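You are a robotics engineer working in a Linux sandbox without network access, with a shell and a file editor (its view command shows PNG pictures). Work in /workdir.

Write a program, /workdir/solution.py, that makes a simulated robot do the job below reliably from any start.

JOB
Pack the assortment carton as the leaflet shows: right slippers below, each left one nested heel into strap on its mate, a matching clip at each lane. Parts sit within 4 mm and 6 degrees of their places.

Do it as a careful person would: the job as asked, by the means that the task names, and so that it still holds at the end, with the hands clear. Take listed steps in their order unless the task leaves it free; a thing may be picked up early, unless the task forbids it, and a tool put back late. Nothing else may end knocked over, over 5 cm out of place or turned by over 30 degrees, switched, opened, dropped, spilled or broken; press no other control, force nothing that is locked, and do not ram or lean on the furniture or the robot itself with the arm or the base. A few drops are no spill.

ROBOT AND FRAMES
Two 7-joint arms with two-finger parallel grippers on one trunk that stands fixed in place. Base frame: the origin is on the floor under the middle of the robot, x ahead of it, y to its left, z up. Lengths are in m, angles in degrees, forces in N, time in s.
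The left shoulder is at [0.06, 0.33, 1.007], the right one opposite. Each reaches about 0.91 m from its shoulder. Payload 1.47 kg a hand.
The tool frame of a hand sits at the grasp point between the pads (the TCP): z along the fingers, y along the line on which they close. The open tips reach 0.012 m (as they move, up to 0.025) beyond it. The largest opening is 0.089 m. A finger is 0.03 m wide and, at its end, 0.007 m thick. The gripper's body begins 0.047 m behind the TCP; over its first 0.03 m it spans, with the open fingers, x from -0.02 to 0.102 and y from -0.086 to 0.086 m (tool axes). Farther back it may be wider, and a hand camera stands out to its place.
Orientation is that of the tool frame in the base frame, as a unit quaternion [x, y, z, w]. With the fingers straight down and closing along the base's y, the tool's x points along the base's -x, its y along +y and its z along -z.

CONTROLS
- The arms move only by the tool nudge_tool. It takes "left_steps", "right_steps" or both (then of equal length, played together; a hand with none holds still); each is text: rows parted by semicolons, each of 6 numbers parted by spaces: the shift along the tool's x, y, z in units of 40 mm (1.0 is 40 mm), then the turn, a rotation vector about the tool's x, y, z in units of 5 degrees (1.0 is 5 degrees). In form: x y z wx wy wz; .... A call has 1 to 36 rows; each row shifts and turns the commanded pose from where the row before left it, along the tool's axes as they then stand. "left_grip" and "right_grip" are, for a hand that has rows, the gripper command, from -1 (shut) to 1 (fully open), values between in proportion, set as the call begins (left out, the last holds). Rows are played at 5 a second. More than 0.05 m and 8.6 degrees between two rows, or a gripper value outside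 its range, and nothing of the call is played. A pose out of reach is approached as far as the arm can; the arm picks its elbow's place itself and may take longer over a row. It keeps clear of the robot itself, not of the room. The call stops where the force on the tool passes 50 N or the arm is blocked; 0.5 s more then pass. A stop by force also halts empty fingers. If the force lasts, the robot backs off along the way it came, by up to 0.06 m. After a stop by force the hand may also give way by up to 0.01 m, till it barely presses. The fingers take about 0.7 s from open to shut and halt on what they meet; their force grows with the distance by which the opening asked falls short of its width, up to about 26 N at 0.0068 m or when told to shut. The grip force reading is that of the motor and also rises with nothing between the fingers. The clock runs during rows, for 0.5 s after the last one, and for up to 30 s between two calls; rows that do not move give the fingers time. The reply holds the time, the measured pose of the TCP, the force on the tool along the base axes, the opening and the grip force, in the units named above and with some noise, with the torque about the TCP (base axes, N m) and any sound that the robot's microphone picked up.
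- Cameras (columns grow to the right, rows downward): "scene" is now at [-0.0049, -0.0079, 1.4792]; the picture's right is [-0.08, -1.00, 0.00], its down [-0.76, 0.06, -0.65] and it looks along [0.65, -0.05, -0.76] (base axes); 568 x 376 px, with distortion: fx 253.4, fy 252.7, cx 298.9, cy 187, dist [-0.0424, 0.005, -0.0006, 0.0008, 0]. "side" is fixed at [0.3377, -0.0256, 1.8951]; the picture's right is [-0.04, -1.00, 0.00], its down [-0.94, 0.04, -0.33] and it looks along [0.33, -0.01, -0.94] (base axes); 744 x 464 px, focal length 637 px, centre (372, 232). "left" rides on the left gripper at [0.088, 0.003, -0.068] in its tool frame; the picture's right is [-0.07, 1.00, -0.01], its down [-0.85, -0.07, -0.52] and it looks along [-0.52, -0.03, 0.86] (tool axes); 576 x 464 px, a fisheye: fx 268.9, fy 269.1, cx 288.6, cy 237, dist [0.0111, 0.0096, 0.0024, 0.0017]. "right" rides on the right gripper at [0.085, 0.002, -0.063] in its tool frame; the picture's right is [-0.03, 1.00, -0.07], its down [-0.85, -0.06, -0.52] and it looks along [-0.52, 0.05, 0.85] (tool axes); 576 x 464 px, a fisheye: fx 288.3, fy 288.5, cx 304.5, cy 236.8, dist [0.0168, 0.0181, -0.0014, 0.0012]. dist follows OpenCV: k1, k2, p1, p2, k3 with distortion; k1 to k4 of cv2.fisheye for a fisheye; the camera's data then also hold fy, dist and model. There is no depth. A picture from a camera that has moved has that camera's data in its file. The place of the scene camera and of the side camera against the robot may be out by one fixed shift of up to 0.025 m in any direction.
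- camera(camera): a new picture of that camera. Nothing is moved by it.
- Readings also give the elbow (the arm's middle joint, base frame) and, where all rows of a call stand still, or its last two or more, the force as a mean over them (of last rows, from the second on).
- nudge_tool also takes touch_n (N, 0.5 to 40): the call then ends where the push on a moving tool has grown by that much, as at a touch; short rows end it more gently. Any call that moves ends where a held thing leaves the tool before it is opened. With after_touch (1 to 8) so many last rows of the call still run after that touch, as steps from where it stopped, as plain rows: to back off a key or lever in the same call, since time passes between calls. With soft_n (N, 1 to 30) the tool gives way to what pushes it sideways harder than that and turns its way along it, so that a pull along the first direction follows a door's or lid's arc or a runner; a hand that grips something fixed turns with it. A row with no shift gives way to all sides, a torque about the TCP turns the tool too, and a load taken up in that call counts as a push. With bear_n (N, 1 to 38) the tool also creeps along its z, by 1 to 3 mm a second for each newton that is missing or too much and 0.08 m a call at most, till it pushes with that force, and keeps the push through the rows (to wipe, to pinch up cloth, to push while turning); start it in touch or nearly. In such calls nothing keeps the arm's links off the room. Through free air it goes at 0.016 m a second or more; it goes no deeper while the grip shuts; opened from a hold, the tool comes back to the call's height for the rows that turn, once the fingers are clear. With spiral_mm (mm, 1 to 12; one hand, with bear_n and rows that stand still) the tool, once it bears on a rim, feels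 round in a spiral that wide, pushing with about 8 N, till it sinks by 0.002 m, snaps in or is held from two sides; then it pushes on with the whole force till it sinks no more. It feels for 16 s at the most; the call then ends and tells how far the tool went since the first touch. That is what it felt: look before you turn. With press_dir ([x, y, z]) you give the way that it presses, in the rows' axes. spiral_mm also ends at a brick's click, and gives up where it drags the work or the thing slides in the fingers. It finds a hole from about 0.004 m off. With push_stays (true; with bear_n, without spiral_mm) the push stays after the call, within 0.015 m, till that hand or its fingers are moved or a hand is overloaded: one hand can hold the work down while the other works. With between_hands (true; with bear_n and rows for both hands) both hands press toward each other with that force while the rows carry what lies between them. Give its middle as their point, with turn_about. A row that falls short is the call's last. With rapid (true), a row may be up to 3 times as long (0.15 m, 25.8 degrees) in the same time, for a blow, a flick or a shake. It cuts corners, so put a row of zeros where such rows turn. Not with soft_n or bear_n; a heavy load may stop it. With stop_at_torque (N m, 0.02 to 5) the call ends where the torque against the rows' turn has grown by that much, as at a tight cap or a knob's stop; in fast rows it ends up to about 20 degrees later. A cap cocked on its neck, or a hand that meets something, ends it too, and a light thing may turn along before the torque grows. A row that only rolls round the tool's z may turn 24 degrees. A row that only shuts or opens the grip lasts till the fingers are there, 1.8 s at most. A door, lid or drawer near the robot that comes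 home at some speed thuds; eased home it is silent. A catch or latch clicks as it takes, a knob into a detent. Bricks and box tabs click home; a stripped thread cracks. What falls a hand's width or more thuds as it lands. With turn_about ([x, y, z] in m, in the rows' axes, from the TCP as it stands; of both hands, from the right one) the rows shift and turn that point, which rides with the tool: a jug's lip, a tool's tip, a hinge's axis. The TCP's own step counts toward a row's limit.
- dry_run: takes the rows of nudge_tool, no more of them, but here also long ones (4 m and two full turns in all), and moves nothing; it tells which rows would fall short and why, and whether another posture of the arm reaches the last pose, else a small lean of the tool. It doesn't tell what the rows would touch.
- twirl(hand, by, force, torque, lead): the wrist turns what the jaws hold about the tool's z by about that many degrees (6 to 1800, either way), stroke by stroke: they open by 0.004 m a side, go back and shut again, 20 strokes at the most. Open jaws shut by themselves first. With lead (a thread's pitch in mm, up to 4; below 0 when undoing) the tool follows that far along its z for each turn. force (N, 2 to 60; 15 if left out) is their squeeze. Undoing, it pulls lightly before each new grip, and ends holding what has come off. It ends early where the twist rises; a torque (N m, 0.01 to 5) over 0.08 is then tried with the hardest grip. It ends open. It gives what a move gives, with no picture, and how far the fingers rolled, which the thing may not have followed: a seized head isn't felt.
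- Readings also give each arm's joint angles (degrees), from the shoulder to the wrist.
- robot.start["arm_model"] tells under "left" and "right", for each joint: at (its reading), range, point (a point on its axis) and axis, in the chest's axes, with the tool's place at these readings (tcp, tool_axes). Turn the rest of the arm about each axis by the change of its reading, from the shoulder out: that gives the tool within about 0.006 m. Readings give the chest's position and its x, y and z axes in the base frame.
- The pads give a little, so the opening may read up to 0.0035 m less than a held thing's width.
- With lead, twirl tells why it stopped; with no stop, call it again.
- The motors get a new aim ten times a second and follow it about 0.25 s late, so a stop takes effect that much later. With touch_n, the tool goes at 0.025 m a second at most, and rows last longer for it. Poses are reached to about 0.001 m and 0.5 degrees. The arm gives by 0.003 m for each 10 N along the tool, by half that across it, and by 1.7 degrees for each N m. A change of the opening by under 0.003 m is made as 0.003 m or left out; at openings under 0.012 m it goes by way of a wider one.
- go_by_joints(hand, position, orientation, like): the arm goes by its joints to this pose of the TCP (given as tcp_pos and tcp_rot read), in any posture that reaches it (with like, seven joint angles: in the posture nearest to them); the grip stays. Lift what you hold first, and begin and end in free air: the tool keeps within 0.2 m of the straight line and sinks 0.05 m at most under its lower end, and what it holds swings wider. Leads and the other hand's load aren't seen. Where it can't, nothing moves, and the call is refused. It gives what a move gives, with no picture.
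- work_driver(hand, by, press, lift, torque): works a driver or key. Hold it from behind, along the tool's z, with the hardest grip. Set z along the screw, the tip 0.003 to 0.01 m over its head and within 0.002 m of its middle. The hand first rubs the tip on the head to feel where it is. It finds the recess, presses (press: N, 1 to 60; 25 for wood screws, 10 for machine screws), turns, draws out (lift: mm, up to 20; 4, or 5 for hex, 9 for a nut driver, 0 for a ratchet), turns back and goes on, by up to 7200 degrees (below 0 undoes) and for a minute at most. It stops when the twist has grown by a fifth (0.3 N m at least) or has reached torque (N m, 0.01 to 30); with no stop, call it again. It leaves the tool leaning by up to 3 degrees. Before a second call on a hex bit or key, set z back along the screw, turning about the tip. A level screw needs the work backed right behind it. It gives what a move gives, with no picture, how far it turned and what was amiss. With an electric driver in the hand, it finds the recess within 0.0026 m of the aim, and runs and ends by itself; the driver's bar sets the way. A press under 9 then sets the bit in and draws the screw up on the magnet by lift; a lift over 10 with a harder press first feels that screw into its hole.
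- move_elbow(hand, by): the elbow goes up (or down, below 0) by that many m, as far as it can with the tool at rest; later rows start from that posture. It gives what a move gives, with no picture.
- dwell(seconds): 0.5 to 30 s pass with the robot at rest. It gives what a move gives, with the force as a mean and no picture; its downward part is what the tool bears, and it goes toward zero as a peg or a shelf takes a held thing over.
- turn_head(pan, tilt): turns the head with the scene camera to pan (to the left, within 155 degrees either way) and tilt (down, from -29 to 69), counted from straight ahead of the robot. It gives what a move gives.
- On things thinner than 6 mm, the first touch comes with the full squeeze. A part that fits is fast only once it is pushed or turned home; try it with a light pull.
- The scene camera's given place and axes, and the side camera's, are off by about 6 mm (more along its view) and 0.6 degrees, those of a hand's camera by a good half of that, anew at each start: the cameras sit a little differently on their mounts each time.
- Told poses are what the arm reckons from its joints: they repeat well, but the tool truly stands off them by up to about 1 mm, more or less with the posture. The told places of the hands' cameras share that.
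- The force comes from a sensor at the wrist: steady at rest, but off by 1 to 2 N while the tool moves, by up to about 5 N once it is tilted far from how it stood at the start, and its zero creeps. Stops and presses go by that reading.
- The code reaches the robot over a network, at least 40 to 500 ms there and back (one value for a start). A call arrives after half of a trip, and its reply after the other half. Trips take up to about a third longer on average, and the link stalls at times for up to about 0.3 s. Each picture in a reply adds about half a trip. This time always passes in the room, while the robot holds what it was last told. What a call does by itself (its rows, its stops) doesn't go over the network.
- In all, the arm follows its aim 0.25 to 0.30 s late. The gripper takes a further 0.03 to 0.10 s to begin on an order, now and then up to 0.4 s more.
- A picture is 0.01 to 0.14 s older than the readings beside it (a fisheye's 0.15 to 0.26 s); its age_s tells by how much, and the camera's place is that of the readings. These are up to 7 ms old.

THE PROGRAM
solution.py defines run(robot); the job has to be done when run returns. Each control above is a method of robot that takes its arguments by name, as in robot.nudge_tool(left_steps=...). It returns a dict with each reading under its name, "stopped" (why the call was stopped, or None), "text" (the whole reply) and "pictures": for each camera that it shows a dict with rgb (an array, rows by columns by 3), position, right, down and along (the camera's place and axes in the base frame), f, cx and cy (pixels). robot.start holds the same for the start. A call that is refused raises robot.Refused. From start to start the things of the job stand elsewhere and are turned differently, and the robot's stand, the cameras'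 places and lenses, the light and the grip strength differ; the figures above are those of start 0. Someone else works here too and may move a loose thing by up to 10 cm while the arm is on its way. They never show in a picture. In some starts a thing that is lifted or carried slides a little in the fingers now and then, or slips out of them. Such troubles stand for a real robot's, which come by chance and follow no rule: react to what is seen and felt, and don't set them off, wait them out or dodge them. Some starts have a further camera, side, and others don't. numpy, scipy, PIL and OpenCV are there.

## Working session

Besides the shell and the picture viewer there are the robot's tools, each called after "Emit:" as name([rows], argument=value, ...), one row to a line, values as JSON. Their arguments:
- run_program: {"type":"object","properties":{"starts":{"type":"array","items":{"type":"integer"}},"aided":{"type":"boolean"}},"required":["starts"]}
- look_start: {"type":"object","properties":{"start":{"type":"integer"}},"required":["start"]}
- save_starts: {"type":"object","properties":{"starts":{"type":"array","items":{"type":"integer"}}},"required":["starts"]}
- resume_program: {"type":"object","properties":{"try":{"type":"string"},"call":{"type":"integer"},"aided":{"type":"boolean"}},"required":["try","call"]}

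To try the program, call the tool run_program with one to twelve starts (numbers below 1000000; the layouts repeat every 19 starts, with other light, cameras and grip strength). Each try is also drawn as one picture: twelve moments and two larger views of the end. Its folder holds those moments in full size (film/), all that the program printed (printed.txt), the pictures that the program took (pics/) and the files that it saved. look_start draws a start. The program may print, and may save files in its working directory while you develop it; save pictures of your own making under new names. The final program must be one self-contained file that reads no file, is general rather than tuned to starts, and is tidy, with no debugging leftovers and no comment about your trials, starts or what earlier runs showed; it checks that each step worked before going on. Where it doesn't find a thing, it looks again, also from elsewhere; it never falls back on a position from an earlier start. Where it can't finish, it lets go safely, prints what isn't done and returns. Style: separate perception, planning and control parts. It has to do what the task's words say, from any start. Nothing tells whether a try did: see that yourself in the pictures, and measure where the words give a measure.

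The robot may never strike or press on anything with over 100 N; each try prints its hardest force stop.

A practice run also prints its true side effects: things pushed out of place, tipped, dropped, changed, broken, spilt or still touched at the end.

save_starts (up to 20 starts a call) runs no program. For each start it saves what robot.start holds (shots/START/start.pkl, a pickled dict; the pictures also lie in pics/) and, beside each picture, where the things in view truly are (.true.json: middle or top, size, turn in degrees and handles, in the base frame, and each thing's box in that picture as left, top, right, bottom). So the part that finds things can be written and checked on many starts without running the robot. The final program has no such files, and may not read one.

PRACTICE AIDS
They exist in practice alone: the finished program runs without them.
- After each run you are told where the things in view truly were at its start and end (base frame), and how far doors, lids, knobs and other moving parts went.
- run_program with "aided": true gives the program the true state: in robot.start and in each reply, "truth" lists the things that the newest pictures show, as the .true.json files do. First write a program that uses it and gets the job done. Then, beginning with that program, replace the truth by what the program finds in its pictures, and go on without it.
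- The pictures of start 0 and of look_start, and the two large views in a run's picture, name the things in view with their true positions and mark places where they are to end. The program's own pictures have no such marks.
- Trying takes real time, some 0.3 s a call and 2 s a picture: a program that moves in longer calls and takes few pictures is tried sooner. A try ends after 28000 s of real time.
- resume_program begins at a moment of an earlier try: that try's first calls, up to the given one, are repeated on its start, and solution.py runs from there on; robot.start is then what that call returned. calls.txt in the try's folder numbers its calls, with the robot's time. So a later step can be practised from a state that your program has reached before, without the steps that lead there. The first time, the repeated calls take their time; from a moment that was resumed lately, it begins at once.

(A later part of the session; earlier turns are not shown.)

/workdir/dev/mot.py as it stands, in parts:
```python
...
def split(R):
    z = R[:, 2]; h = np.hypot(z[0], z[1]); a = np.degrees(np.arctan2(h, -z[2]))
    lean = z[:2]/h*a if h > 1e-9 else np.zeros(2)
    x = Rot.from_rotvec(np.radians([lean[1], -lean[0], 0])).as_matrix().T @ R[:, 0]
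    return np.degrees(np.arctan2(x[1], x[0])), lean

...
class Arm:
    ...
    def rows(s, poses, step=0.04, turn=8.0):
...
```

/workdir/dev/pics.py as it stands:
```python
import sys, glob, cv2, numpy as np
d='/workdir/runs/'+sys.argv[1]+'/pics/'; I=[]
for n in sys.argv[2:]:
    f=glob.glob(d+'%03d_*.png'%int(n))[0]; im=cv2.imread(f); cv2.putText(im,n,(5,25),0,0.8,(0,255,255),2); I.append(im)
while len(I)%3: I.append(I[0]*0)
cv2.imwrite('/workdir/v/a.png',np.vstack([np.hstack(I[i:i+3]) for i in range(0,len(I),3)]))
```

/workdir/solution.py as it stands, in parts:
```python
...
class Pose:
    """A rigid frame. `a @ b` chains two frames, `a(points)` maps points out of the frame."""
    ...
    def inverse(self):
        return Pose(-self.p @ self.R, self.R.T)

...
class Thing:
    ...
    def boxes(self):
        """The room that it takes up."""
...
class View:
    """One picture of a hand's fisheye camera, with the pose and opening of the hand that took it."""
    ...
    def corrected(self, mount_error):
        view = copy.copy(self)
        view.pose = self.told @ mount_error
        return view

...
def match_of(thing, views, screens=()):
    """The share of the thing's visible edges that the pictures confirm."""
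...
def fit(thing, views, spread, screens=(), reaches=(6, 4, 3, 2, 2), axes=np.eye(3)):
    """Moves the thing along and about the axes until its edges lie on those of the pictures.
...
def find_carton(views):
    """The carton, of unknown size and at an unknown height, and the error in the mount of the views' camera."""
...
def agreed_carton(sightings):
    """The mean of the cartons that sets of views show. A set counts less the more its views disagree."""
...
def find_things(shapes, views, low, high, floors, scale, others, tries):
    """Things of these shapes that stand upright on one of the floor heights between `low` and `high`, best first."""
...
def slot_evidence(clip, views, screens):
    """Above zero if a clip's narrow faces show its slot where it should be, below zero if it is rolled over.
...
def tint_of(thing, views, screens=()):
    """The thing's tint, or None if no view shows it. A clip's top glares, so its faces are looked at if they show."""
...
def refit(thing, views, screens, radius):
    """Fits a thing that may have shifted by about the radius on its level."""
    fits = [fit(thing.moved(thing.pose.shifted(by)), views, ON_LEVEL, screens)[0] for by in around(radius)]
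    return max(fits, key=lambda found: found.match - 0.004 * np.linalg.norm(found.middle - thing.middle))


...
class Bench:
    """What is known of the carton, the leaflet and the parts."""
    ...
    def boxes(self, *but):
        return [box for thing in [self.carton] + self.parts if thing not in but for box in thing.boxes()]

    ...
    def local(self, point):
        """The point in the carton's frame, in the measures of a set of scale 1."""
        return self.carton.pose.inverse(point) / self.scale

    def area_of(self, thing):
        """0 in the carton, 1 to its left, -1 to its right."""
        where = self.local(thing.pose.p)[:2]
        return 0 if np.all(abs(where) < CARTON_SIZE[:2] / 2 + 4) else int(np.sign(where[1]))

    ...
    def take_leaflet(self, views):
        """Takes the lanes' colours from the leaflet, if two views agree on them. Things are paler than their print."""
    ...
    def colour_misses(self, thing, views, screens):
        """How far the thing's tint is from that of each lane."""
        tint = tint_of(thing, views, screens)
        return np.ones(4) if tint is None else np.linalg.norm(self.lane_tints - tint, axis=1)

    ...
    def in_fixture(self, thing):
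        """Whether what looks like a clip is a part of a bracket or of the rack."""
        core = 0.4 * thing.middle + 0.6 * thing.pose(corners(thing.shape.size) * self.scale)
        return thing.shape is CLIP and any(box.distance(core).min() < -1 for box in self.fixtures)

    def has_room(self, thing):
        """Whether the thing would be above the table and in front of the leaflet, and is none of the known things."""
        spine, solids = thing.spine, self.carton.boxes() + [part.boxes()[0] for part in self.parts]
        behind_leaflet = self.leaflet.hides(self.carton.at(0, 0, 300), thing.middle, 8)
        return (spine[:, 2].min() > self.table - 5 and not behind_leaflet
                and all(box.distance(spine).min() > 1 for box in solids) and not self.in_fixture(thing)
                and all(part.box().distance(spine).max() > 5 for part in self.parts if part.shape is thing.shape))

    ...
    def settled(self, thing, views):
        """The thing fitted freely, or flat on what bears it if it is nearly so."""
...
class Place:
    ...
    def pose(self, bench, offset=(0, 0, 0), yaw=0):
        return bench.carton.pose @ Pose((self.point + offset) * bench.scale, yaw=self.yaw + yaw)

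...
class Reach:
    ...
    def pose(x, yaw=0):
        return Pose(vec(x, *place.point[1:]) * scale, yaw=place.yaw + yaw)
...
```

View /workdir/v/a.png

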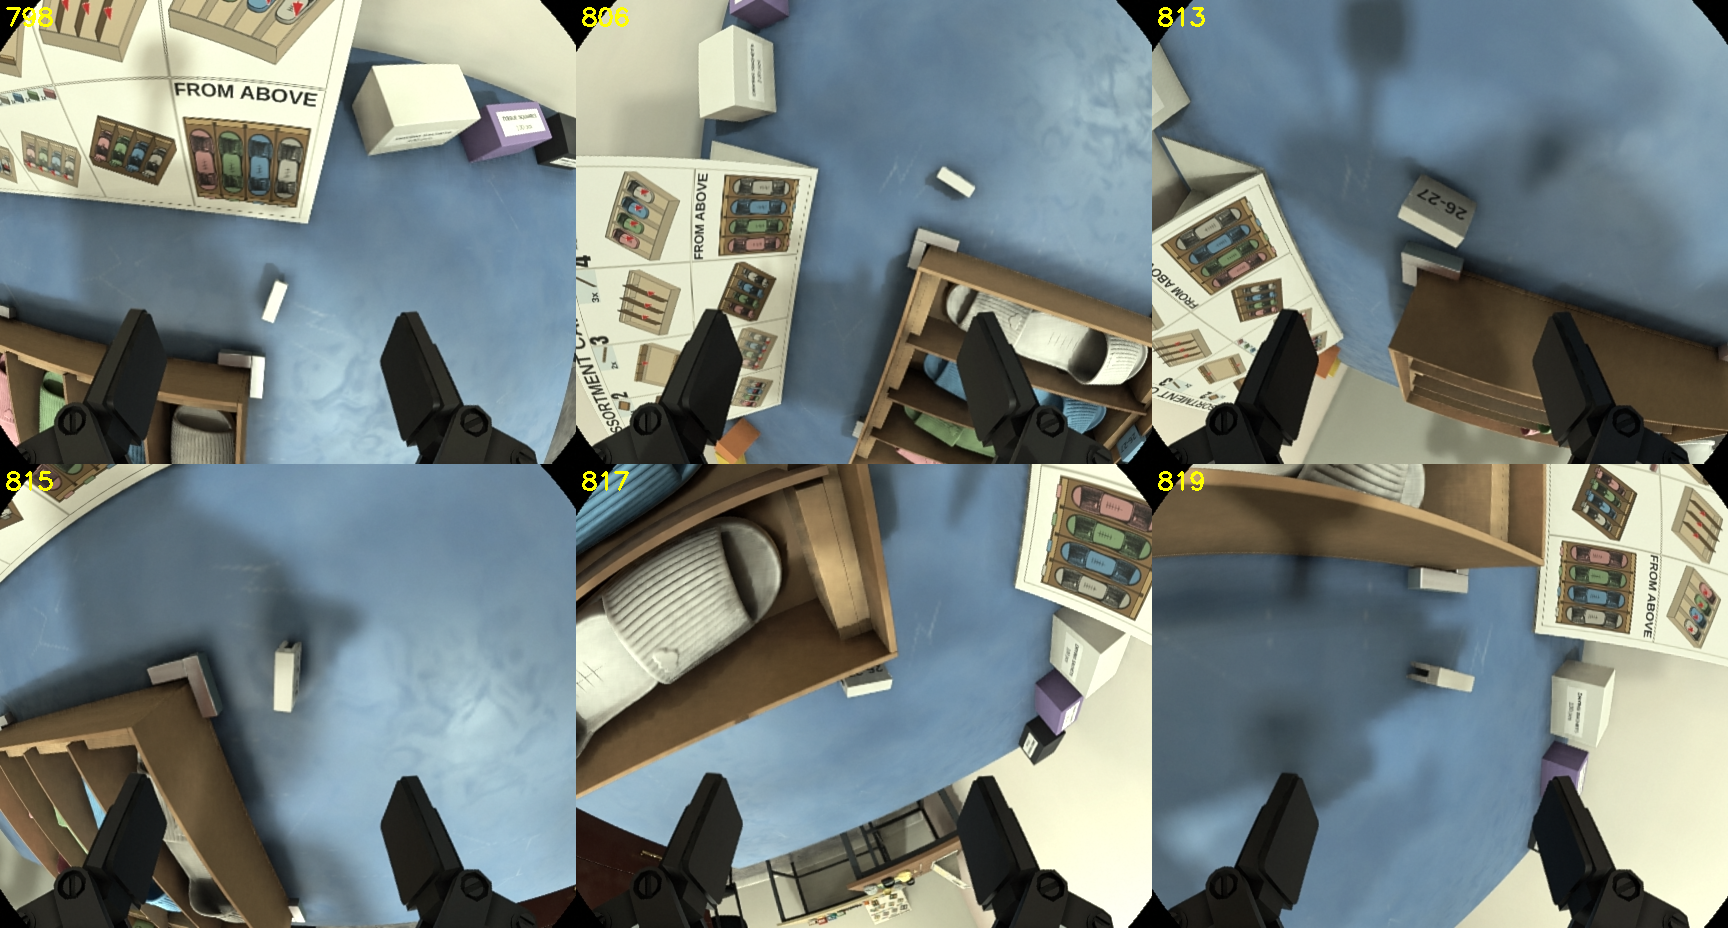

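```bash
cd /workdir && cat > dev/diag205.py <<'EOF'
import sys, glob, json, numpy as np, cv2
sys.path.insert(0,'/workdir'); import final_v2 as S
np.set_printoptions(precision=2,suppress=True)
run='runs/049_start205'; n=lambda p:int(p.split('/')[-1].split('_')[0])
def load(f):
    d=json.load(open(f[:-3]+'json')); d['rgb']=cv2.imread(f)[...,::-1]; v=S.View(d,S.Pose(),88)
    mount=S.Pose((86,2,-65),S.Rotation.from_matrix(np.array([[0,1,0],[-.85,0,-.52],[-.52,0,.85]]).T).as_matrix())
    v.hand=v.told@mount.inverse; return v
found=[];errs=[]
for side in ('right','left'):
    fs=sorted(glob.glob(f'{run}/pics/*_{side}.png'),key=n); print(side,[n(f) for f in fs[:18]])
    V=[load(f) for f in fs[2:8]]; c,e=S.find_carton(V); print(c.pose.p,c.pose.yaw,c.scale,c.match,e.p,S.Rotation.from_matrix(e.R).as_rotvec(degrees=True))
    found.append((c,[v.corrected(e) for v in V]))
C=S.agreed_carton(found); print('agreed',C.pose.p,C.scale)
c,V=S.fit(C,found[0][1],S.MOUNT_AND_OFFSET,reaches=(4,3,2,2)); e=V[0].told.inverse@V[0].pose; print(c.pose.p,c.match,e.p)
P={n(f):f for f in glob.glob(f'{run}/pics/*_right.png')}
W=[load(P[i]).corrected(e) for i in (806,809,811)]
b=S.Bench(c)
ts=S.find_things((S.CLIP,),W,(750,-400),(950,-250),[b.table],b.scale,[c],4)
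t=max(ts,key=lambda t:t.match); print('clip',t.pose.p,t.pose.yaw,t.match,b.local(t.middle),b.area_of(t),b.in_fixture(t))
for ids in ((798,),(813,815,817,819)):
    U=[load(P[i]).corrected(e) for i in ids]
    r=S.refit(t,U,b.boxes(),3); print(ids,'refit',r.pose.p,r.pose.yaw,r.match,[round(S.match_of(r,[u],b.boxes()),2) for u in U])
    if len(U)>1:
        r=b.settled(r,U); print('settled',r.pose.p,r.match,S.slot_evidence(r,U,b.boxes()),'tint',S.tint_of(r,U,b.boxes()))
print('tint far',S.tint_of(t,W,b.boxes()),'cast',S.tint_of(c,V,c.boxes()))
cast=S.tint_of(c,V,c.boxes()); L=[]
for i in sorted(P)[8:12]:
    v=load(P[i]).corrected(e); v.cast=cast; L.append(v)
    if b.take_leaflet(L): break
print('lane tints',b.lane_tints)
for u in U+W: u.cast=cast
print('misses near',b.colour_misses(r,U,b.boxes()),'far',b.colour_misses(t,W,b.boxes()),'room',b.has_room(r))
EOF
python dev/diag205.py; grep -n "^def likely_lanes" -A5 solution.py; grep -n "^def tint_of" -A22 solution.py; grep -n "^def leaflet_box" -A22 solution.py
```

```text
right [0, 2, 14, 16, 19, 21, 23, 26, 68, 70, 72, 75, 77, 79, 94, 101, 112, 114]
[697.97 -75.87 740.24] -3.767555356505952 1.061326561446199 0.7900856871725817 [ 0.13 -1.64  3.99] [-0.06  0.13  0.19]
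left [0, 4, 32, 34, 37, 39, 41, 44, 83, 85, 87, 90, 187, 194, 201, 204, 206, 212]
[697.05 -74.8  744.33] -3.4192345818822174 1.0405682157616547 0.8785100470226878 [ 0.52 -0.1  -0.1 ] [-0.57 -0.05 -0.65]
agreed [697.29 -75.08 743.25] 1.0460677222113954
[697.72 -75.33 743.25] 0.7325882429714528 [-0.15 -1.35  5.93]
789:def likely_lanes(misses):
790-    """For each lane, whether a thing whose tint misses those of the lanes by so much may belong to it."""
791-    return misses < min(0.28, misses.min() + 0.12)
792-
793-
794-def read_leaflet(view):
771:def tint_of(thing, views, screens=()):
772-    """The thing's tint, or None if no view shows it. A clip's top glares, so its faces are looked at if they show."""
773-    span = 0.2 if thing.shape is CLIP else vec(0.3, 0.42)
774-    shares = span * np.array(list(itertools.product(np.linspace(-1, 1, 15), repeat=2)))
775-    height = {CARTON: FLOOR, CLIP: CLIP_SIZE[2]}.get(thing.shape, FOOTBED)
776-    tops, faces = [], []
777-    for view in views:
778-        patches, facing = [(tops, np.insert(shares * thing.shape.size[:2], 2, height, 1))], thing.facing(view.pose.p)
779-        if thing.shape is CLIP and abs(facing) > 0.2:
780-            patches.append((faces, np.insert(1.6 * shares + (0, 0.5), 1, np.sign(facing) / 2, 1) * CLIP_SIZE))
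781-        for found, patch in patches:
782-            points = thing.pose(patch * thing.scale)
783-            shown = view.shows(points, screens)
784-            if shown.mean() > 0.3:
785-                found.append(sample(view.image, view.project(points[shown])))
786-    return main_tint(np.concatenate(faces or tops)) - views[0].cast if faces or tops else None
787-
788-
789-def likely_lanes(misses):
790-    """For each lane, whether a thing whose tint misses those of the lanes by so much may belong to it."""
791-    return misses < min(0.28, misses.min() + 0.12)
792-
793-
826:def leaflet_box(eyes, corner_rays):
827-    """The room that the leaflet takes up, from where its lower right picture is seen to be."""
828-    across = np.eye(3) - np.einsum('vci,vcj->vcij', corner_rays, corner_rays)
829-    a, b, c, d = np.linalg.solve(across.sum(0), np.einsum('vcij,vj->ci', across, eyes)[..., None])[..., 0]
830-    right = unit((b + c - a - d) * (1, 1, 0))
831-    normal = unit(np.cross(right, a + b - c - d))
832-    pose = Pose((a + b + c + d) / 4, np.c_[right, np.cross(normal, right), normal])
833-    return Box(pose, (-390, -75, -12), (68, 270, 2))
834-
835-
836-def refit(thing, views, screens, radius):
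837-    """Fits a thing that may have shifted by about the radius on its level."""
838-    fits = [fit(thing.moved(thing.pose.shifted(by)), views, ON_LEVEL, screens)[0] for by in around(radius)]
839-    return max(fits, key=lambda found: found.match - 0.004 * np.linalg.norm(found.middle - thing.middle))
840-
841-
842-def unlevelled(thing, views, screens):
843-    """The thing with its height and tilt set free, if they then change and it matches clearly better."""
844-    free, _ = fit(thing, views, ANY_POSE, screens, (10, 8, 6, 4, 3, 2, 2))
845-    changed = abs(free.middle - thing.middle)[2] > 3.5 or angle_of(free.pose.R.T @ thing.pose.R) > 4
846-    return free if changed and free.match > thing.match + (0.2 if thing.shape.lit else 0.07) else thing
847-
848-Traceback (most recent call last):
  File "/workdir/dev/diag205.py", line 17, in <module>
    W=[load(P[i]).corrected(e) for i in (806,809,811)]
            ~^^^
KeyError: 809
```

View /workdir/v/s205b.png

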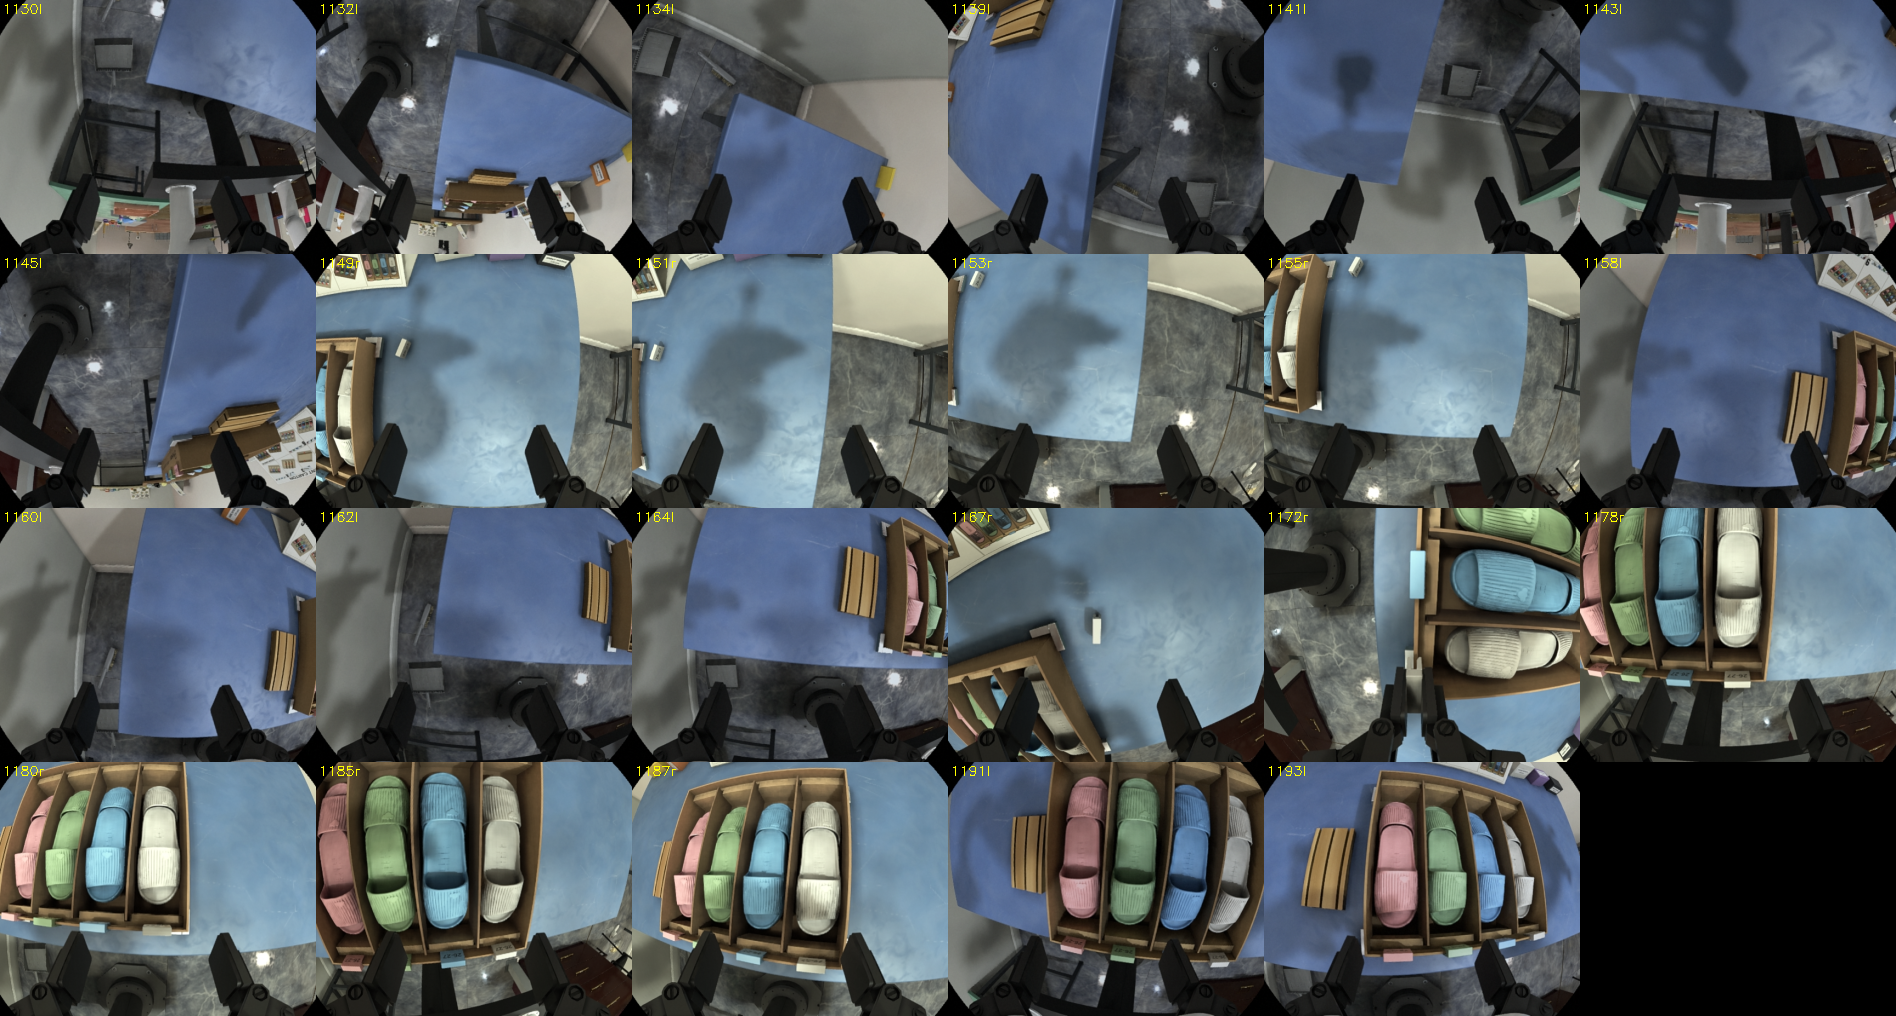

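```bash
cd /workdir && sed -i 's/(806,809,811)/(806,808,811)/' dev/diag205.py && python dev/diag205.py; sed -n 436,495p solution.py; grep -n "^def find_carton" -A42 solution.py; python dev/pics.py 049_start205 72 75 752 782 798 1167
```

```text
right [0, 2, 14, 16, 19, 21, 23, 26, 68, 70, 72, 75, 77, 79, 94, 101, 112, 114]
[697.97 -75.87 740.24] -3.767555356505952 1.061326561446199 0.7900856871725817 [ 0.13 -1.64  3.99] [-0.06  0.13  0.19]
left [0, 4, 32, 34, 37, 39, 41, 44, 83, 85, 87, 90, 187, 194, 201, 204, 206, 212]
[697.05 -74.8  744.33] -3.4192345818822174 1.0405682157616547 0.8785100470226878 [ 0.52 -0.1  -0.1 ] [-0.57 -0.05 -0.65]
agreed [697.29 -75.08 743.25] 1.0460677222113954
[697.72 -75.33 743.25] 0.7325882429714528 [-0.15 -1.35  5.93]
clip [ 821.01 -307.35  743.24] 159.65137010633617 0.7425955508241705 [ 131.23 -214.17   12.49] -1 False
(798,) refit [ 817.17 -312.03  743.24] 150.84633481919272 0.0777356914154957 [np.float64(0.08)]
(813, 815, 817, 819) refit [ 821.27 -307.84  743.17] 159.1766259818219 0.46766128142316954 [np.float64(0.77), np.float64(0.68), np.float64(0.15), np.float64(0.11)]
settled [ 821.27 -307.84  743.18] 0.46680558741080086 0.01098238104429683 tint [-0.02 -0.1 ]
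tint far [-0.03 -0.09] cast [ 0.19 -0.36]
lane tints [[-0.02  0.28]
 [-0.35  0.12]
 [-0.43  0.42]
 [-0.22  0.25]]
misses near [0.19 0.2  0.28 0.01] far [0.19 0.2  0.27 0.02] room True
    return boxes


def freedom(shift=(0, 0, 0), turns=(0, 0, 0), percent=0, mount_shift=0, mount_turn=0):
    """The spreads of what a fit may change. The last is the blur that widens light faces."""
    return np.r_[shift, turns, percent, [mount_shift] * 3, [mount_turn] * 3, 0.2]


ON_LEVEL = freedom((20, 20, 0.1), (0, 0, 10))
ANY_POSE = freedom((20, 20, 10), (10, 10, 10))
SAGGING = freedom((1, 1, 1), (3, 0, 1))
ANY_SIZE = freedom((20, 20, 20), (0, 0, 10), 5)
WITH_MOUNT = freedom((20, 20, 20), (0, 0, 10), 5, 4, 0.6)
MOUNT_AND_OFFSET = freedom((3, 3, 0), mount_shift=4, mount_turn=0.6)
CAMERA_ONLY = freedom(mount_shift=3, mount_turn=0.6)


def nearest_edges(view, points, directions, lit, reach):
    """Looks across each projected edge point for the best edge within `reach` pixels.

    Returns the normals in the picture, the edges' offsets along them and the edges' strengths (0 to 1).
    """
    pixels = view.project(points)
    along = unit(view.project(points + directions) - pixels)
    normals = along[:, ::-1] * (1, -1)
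    offsets = np.arange(-reach - 1, reach + 1.1, 0.5)
    lines = pixels[:, None] + offsets[:, None] * normals[:, None]
    colours = sample(view.image, np.stack([lines + k * along[:, None] for k in (-1, 0, 1)]), cv2.INTER_CUBIC).mean(0)
    change = colours[:, 2:] - colours[:, :-2]
    hue_change = change - change.mean(-1, keepdims=True)
    slope = np.where(lit[:, None], change @ vec(1.6, 0.6, -0.8), np.linalg.norm(change + 1.5 * hue_change, axis=-1))
    slope /= 1 + colours.mean((1, 2))[:, None] / 100
    before, here, after, offsets = slope[:, :-2], slope[:, 1:-1], slope[:, 2:], offsets[2:-2]
    peaks = np.where((here > before) & (here >= after), np.maximum(here, 0), 0)
    peaks *= sample(view.weight, lines[:, 2:-2])[..., 0] ** 2
    best = np.arange(len(points)), np.argmax(peaks * np.exp(-0.7 * (offsets / reach) ** 2), axis=1)
    fraction = (before[best] - after[best]) / np.minimum(before[best] - 2 * here[best] + after[best], -1e-6)
    return normals, offsets[best[1]] + 0.25 * np.clip(fraction, -1, 1), peaks[best] ** 2 / (peaks[best] ** 2 + 16)


def edge_evidence(thing, view, screens, reach):
    points, directions, lit = thing.edges(view.pose.p)
    seen = view.shows(points, screens)
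    if seen.sum() < 5:
        return None
    return (points[seen], lit[seen]) + nearest_edges(view, points[seen], directions[seen], lit[seen], reach)


def match_of(thing, views, screens=()):
    """The share of the thing's visible edges that the pictures confirm."""
    votes = [np.zeros(10)]
    for view in views:
        evidence = edge_evidence(thing, view, screens, 3)
        if evidence:
            points, _, _, offsets, strengths = evidence
            tolerance = np.hypot(0.6, 0.5 * view.focal[0] / np.linalg.norm(points - view.pose.p, axis=1))
            votes.append(strengths * np.exp(-0.5 * (offsets / tolerance) ** 2))
    return np.concatenate(votes).mean()


600:def find_carton(views):
601-    """The carton, of unknown size and at an unknown height, and the error in the mount of the views' camera."""
602-    guesses = []
603-    for rim in np.arange(770, 845, 8):
604-        chart = Chart(views, (420, -380), (1000, 330), rim, 3.0)
605-        for scale in (0.94, 0.97, 1.0, 1.03, 1.06):
606-            guesses += chart.search(plain_block(CARTON_SIZE), scale, 2, 3.0, np.arange(-16, 17, 2))
607-    fits = []
608-    for guess in ranked(guesses)[:8]:
609-        carton, _ = fit(Thing(CARTON, guess.pose, guess.scale), views, ANY_SIZE, reaches=(6, 5))
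610-        fits.append(fit(carton, views, WITH_MOUNT, reaches=(5, 4, 3, 3, 2, 2)))
611-    carton, views = max(fits, key=lambda found: found[0].match)
612-    return carton, views[0].told.inverse @ views[0].pose
613-
614-
615-def agreed_carton(sightings):
616-    """The mean of the cartons that sets of views show. A set counts less the more its views disagree."""
617-    figures, weights = [], []
618-    for carton, views in sightings:
619-        rims = [fit(carton, [view], ON_LEVEL, reaches=(3, 2, 2))[0].pose(corners(CARTON_SIZE)) for view in views]
620-        figures.append(np.r_[carton.pose.p, carton.pose.yaw, carton.scale])
621-        weights.append(1 / (0.05 + np.var(rims, axis=0).sum(-1).mean()))
622-    *point, yaw, scale = np.average(figures, 0, weights)
623-    return Thing(CARTON, Pose(point, yaw=yaw), scale)
624-
625-
626-def overlap(a, b):
627-    """Whether two things would stand in each other."""
628-    return any(box.distance(a.spine).min() < min(a.shape.size) / 4 + 2 for box in b.boxes())
629-
630-
631-def slid_into_place(thing, views, screens):
632-    """A long thin thing matches nearly as well when it is off along its length, so all such places are tried."""
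633-    places = [thing.moved(thing.pose @ Pose(X * by)) for by in range(-100, 101, 8)]
634-    places.sort(key=lambda place: -match_of(place, views, screens))
635-    return best_of(fit(place, views, ON_LEVEL, screens)[0] for place in [thing] + places[:2])
636-
637-
638-def find_things(shapes, views, low, high, floors, scale, others, tries):
639-    """Things of these shapes that stand upright on one of the floor heights between `low` and `high`, best first."""
640-    shape, guesses, fits = shapes[0], [], []
641-    cell = 1.5 if shape is CLIP else 2.0 if shape.lit else 3.0
642-    margin = shape.size.max() * 0.55
```

View /workdir/v/a.png

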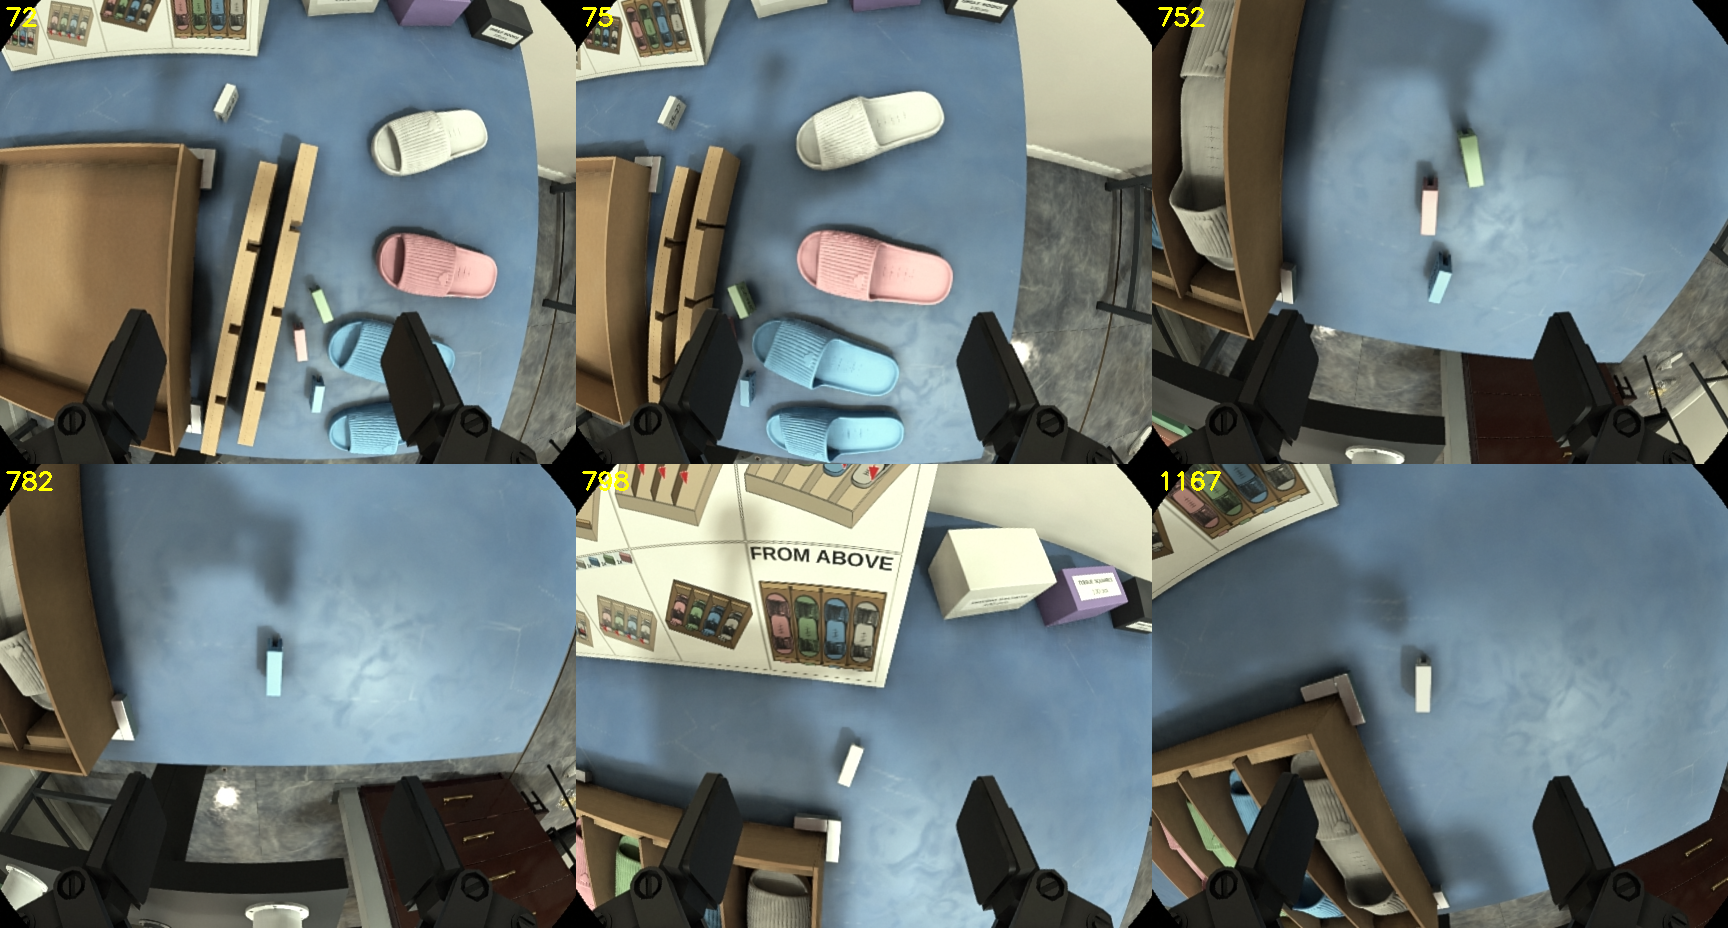

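```bash
cd /workdir && python - <<'EOF'
import glob, json, cv2, numpy as np
n=lambda p:int(p.split('/')[-1].split('_')[0]); rows=[]
for s in range(199,209):
    fs=[f for f in sorted(glob.glob(f'runs/049_start{s}/pics/*.png'),key=n) if ('left' in f or 'right' in f)][26:]
    if s==205: fs=[f for f in fs if n(f)<822]
    D=[json.load(open(f[:-3]+'json')) for f in fs]; i=0; ev=[]
    while i<len(fs)-6:
        N=[n(f) for f in fs[i:i+7]]; z=np.array([d['position'][2] for d in D[i:i+7]])
        if max(np.diff(N))<=5 and N[-1]-N[0]<=19 and z[:3].min()>z[3:].max()+0.01:
            ev.append(N[0]); I=[]
            for j in (i-4,i-3,i-2,i-1,i+1,i+4):
                im=cv2.resize(cv2.imread(fs[j]),(158,127),interpolation=cv2.INTER_AREA); cv2.putText(im,f'{s}:{n(fs[j])}',(2,13),0,0.45,(0,255,255),1); I.append(im)
            rows.append(np.hstack(I+[np.zeros((127,10,3),np.uint8)])); i+=7
        else: i+=1
    print(s,ev)
if len(rows)%2: rows.append(rows[0]*0)
cv2.imwrite('v/ev.png',np.vstack([np.hstack(rows[i:i+2]) for i in range(0,len(rows),2)]))
EOF
cmp solution.py final_v2.py && cmp solution.py runs/049_start208/solution.py && echo "solution.py is the tested file"
```

```text
199 []
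200 [469]
201 [334, 485]
202 []
203 [302, 424, 449]
204 [103, 270, 649]
205 [603, 685, 806]
206 [102]
207 [235, 491, 577, 604]
208 [303, 405, 628]
solution.py is the tested file
```

View /workdir/v/ev.png

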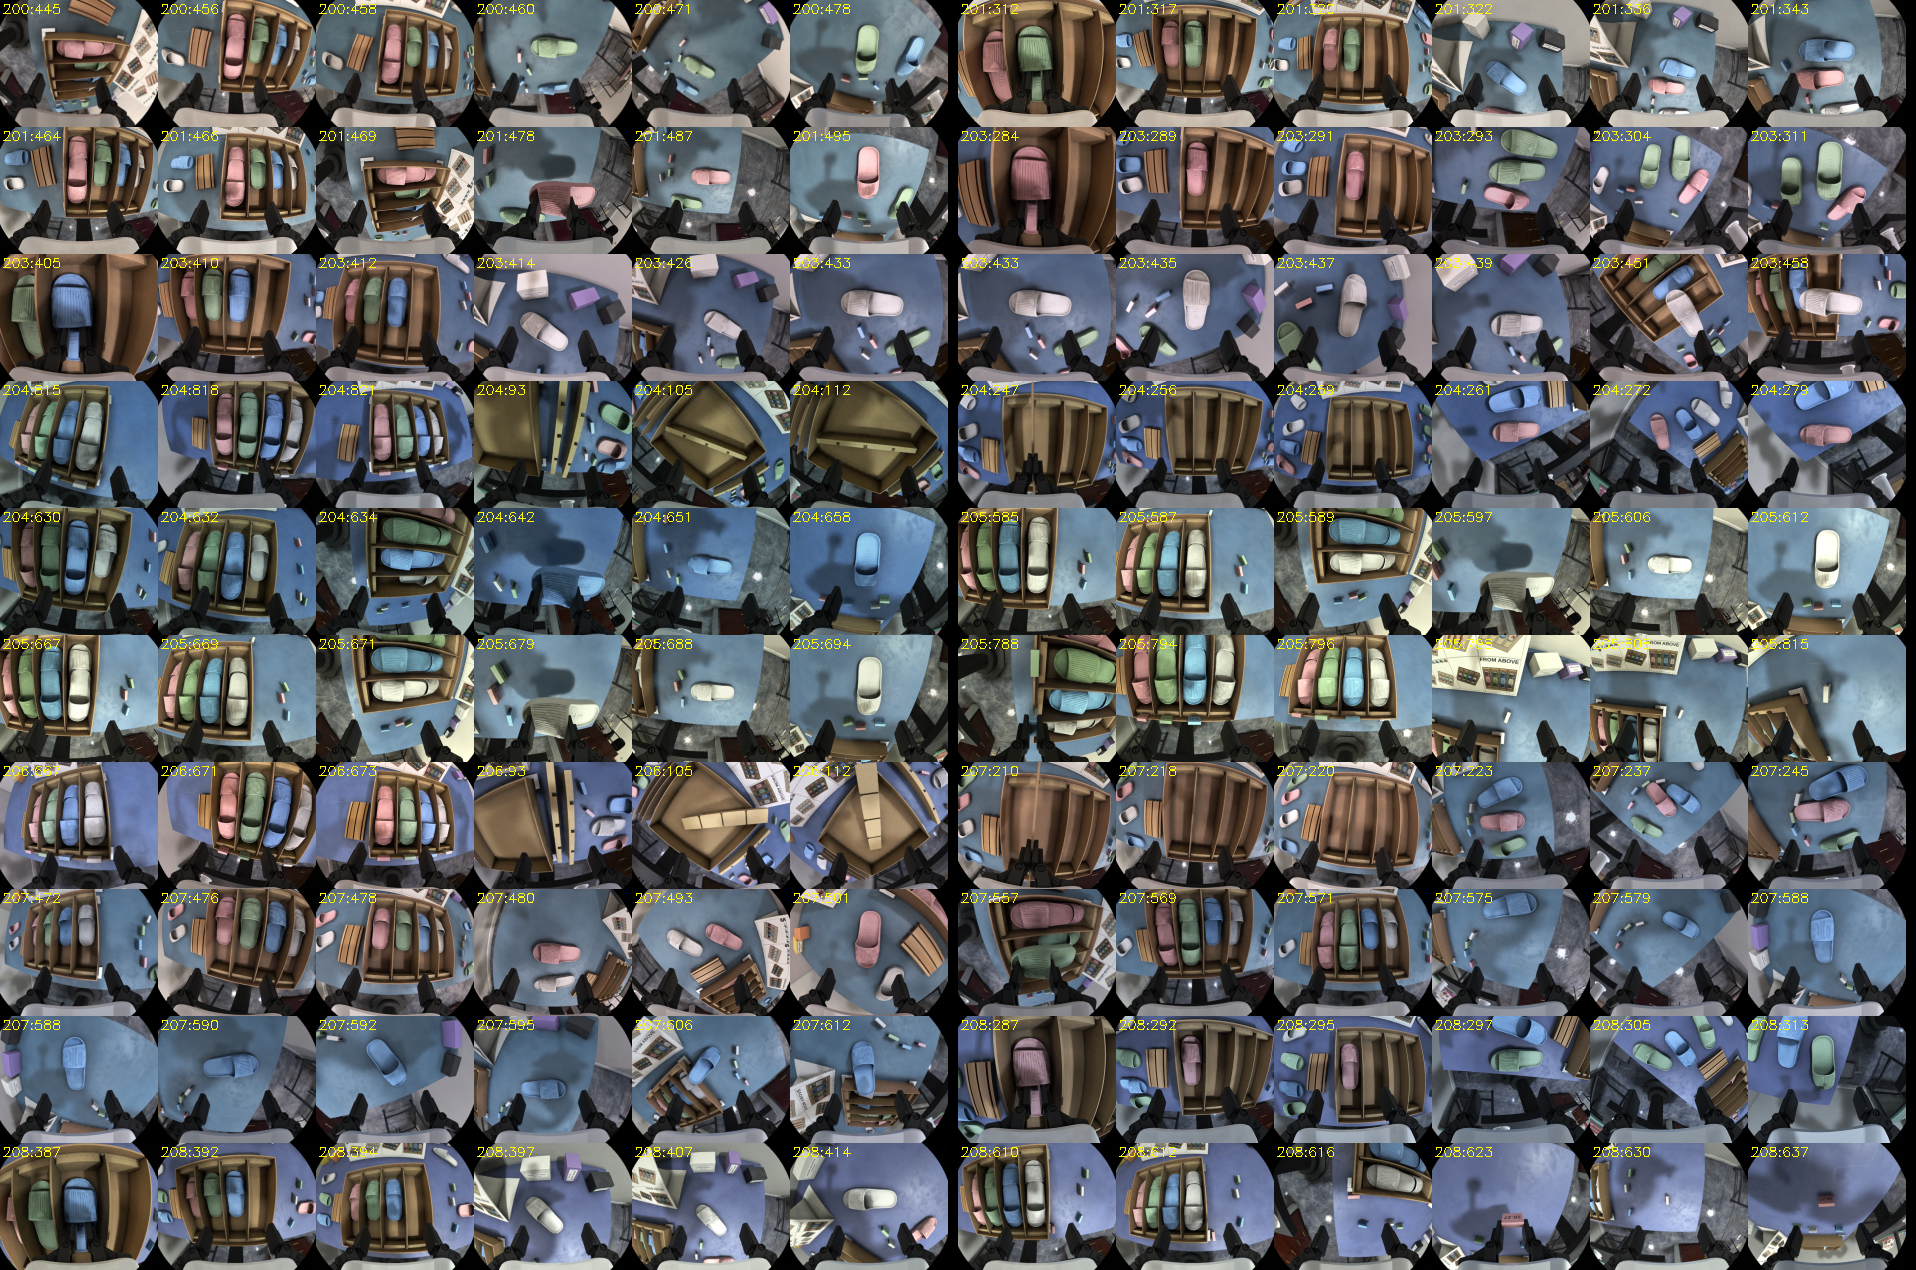

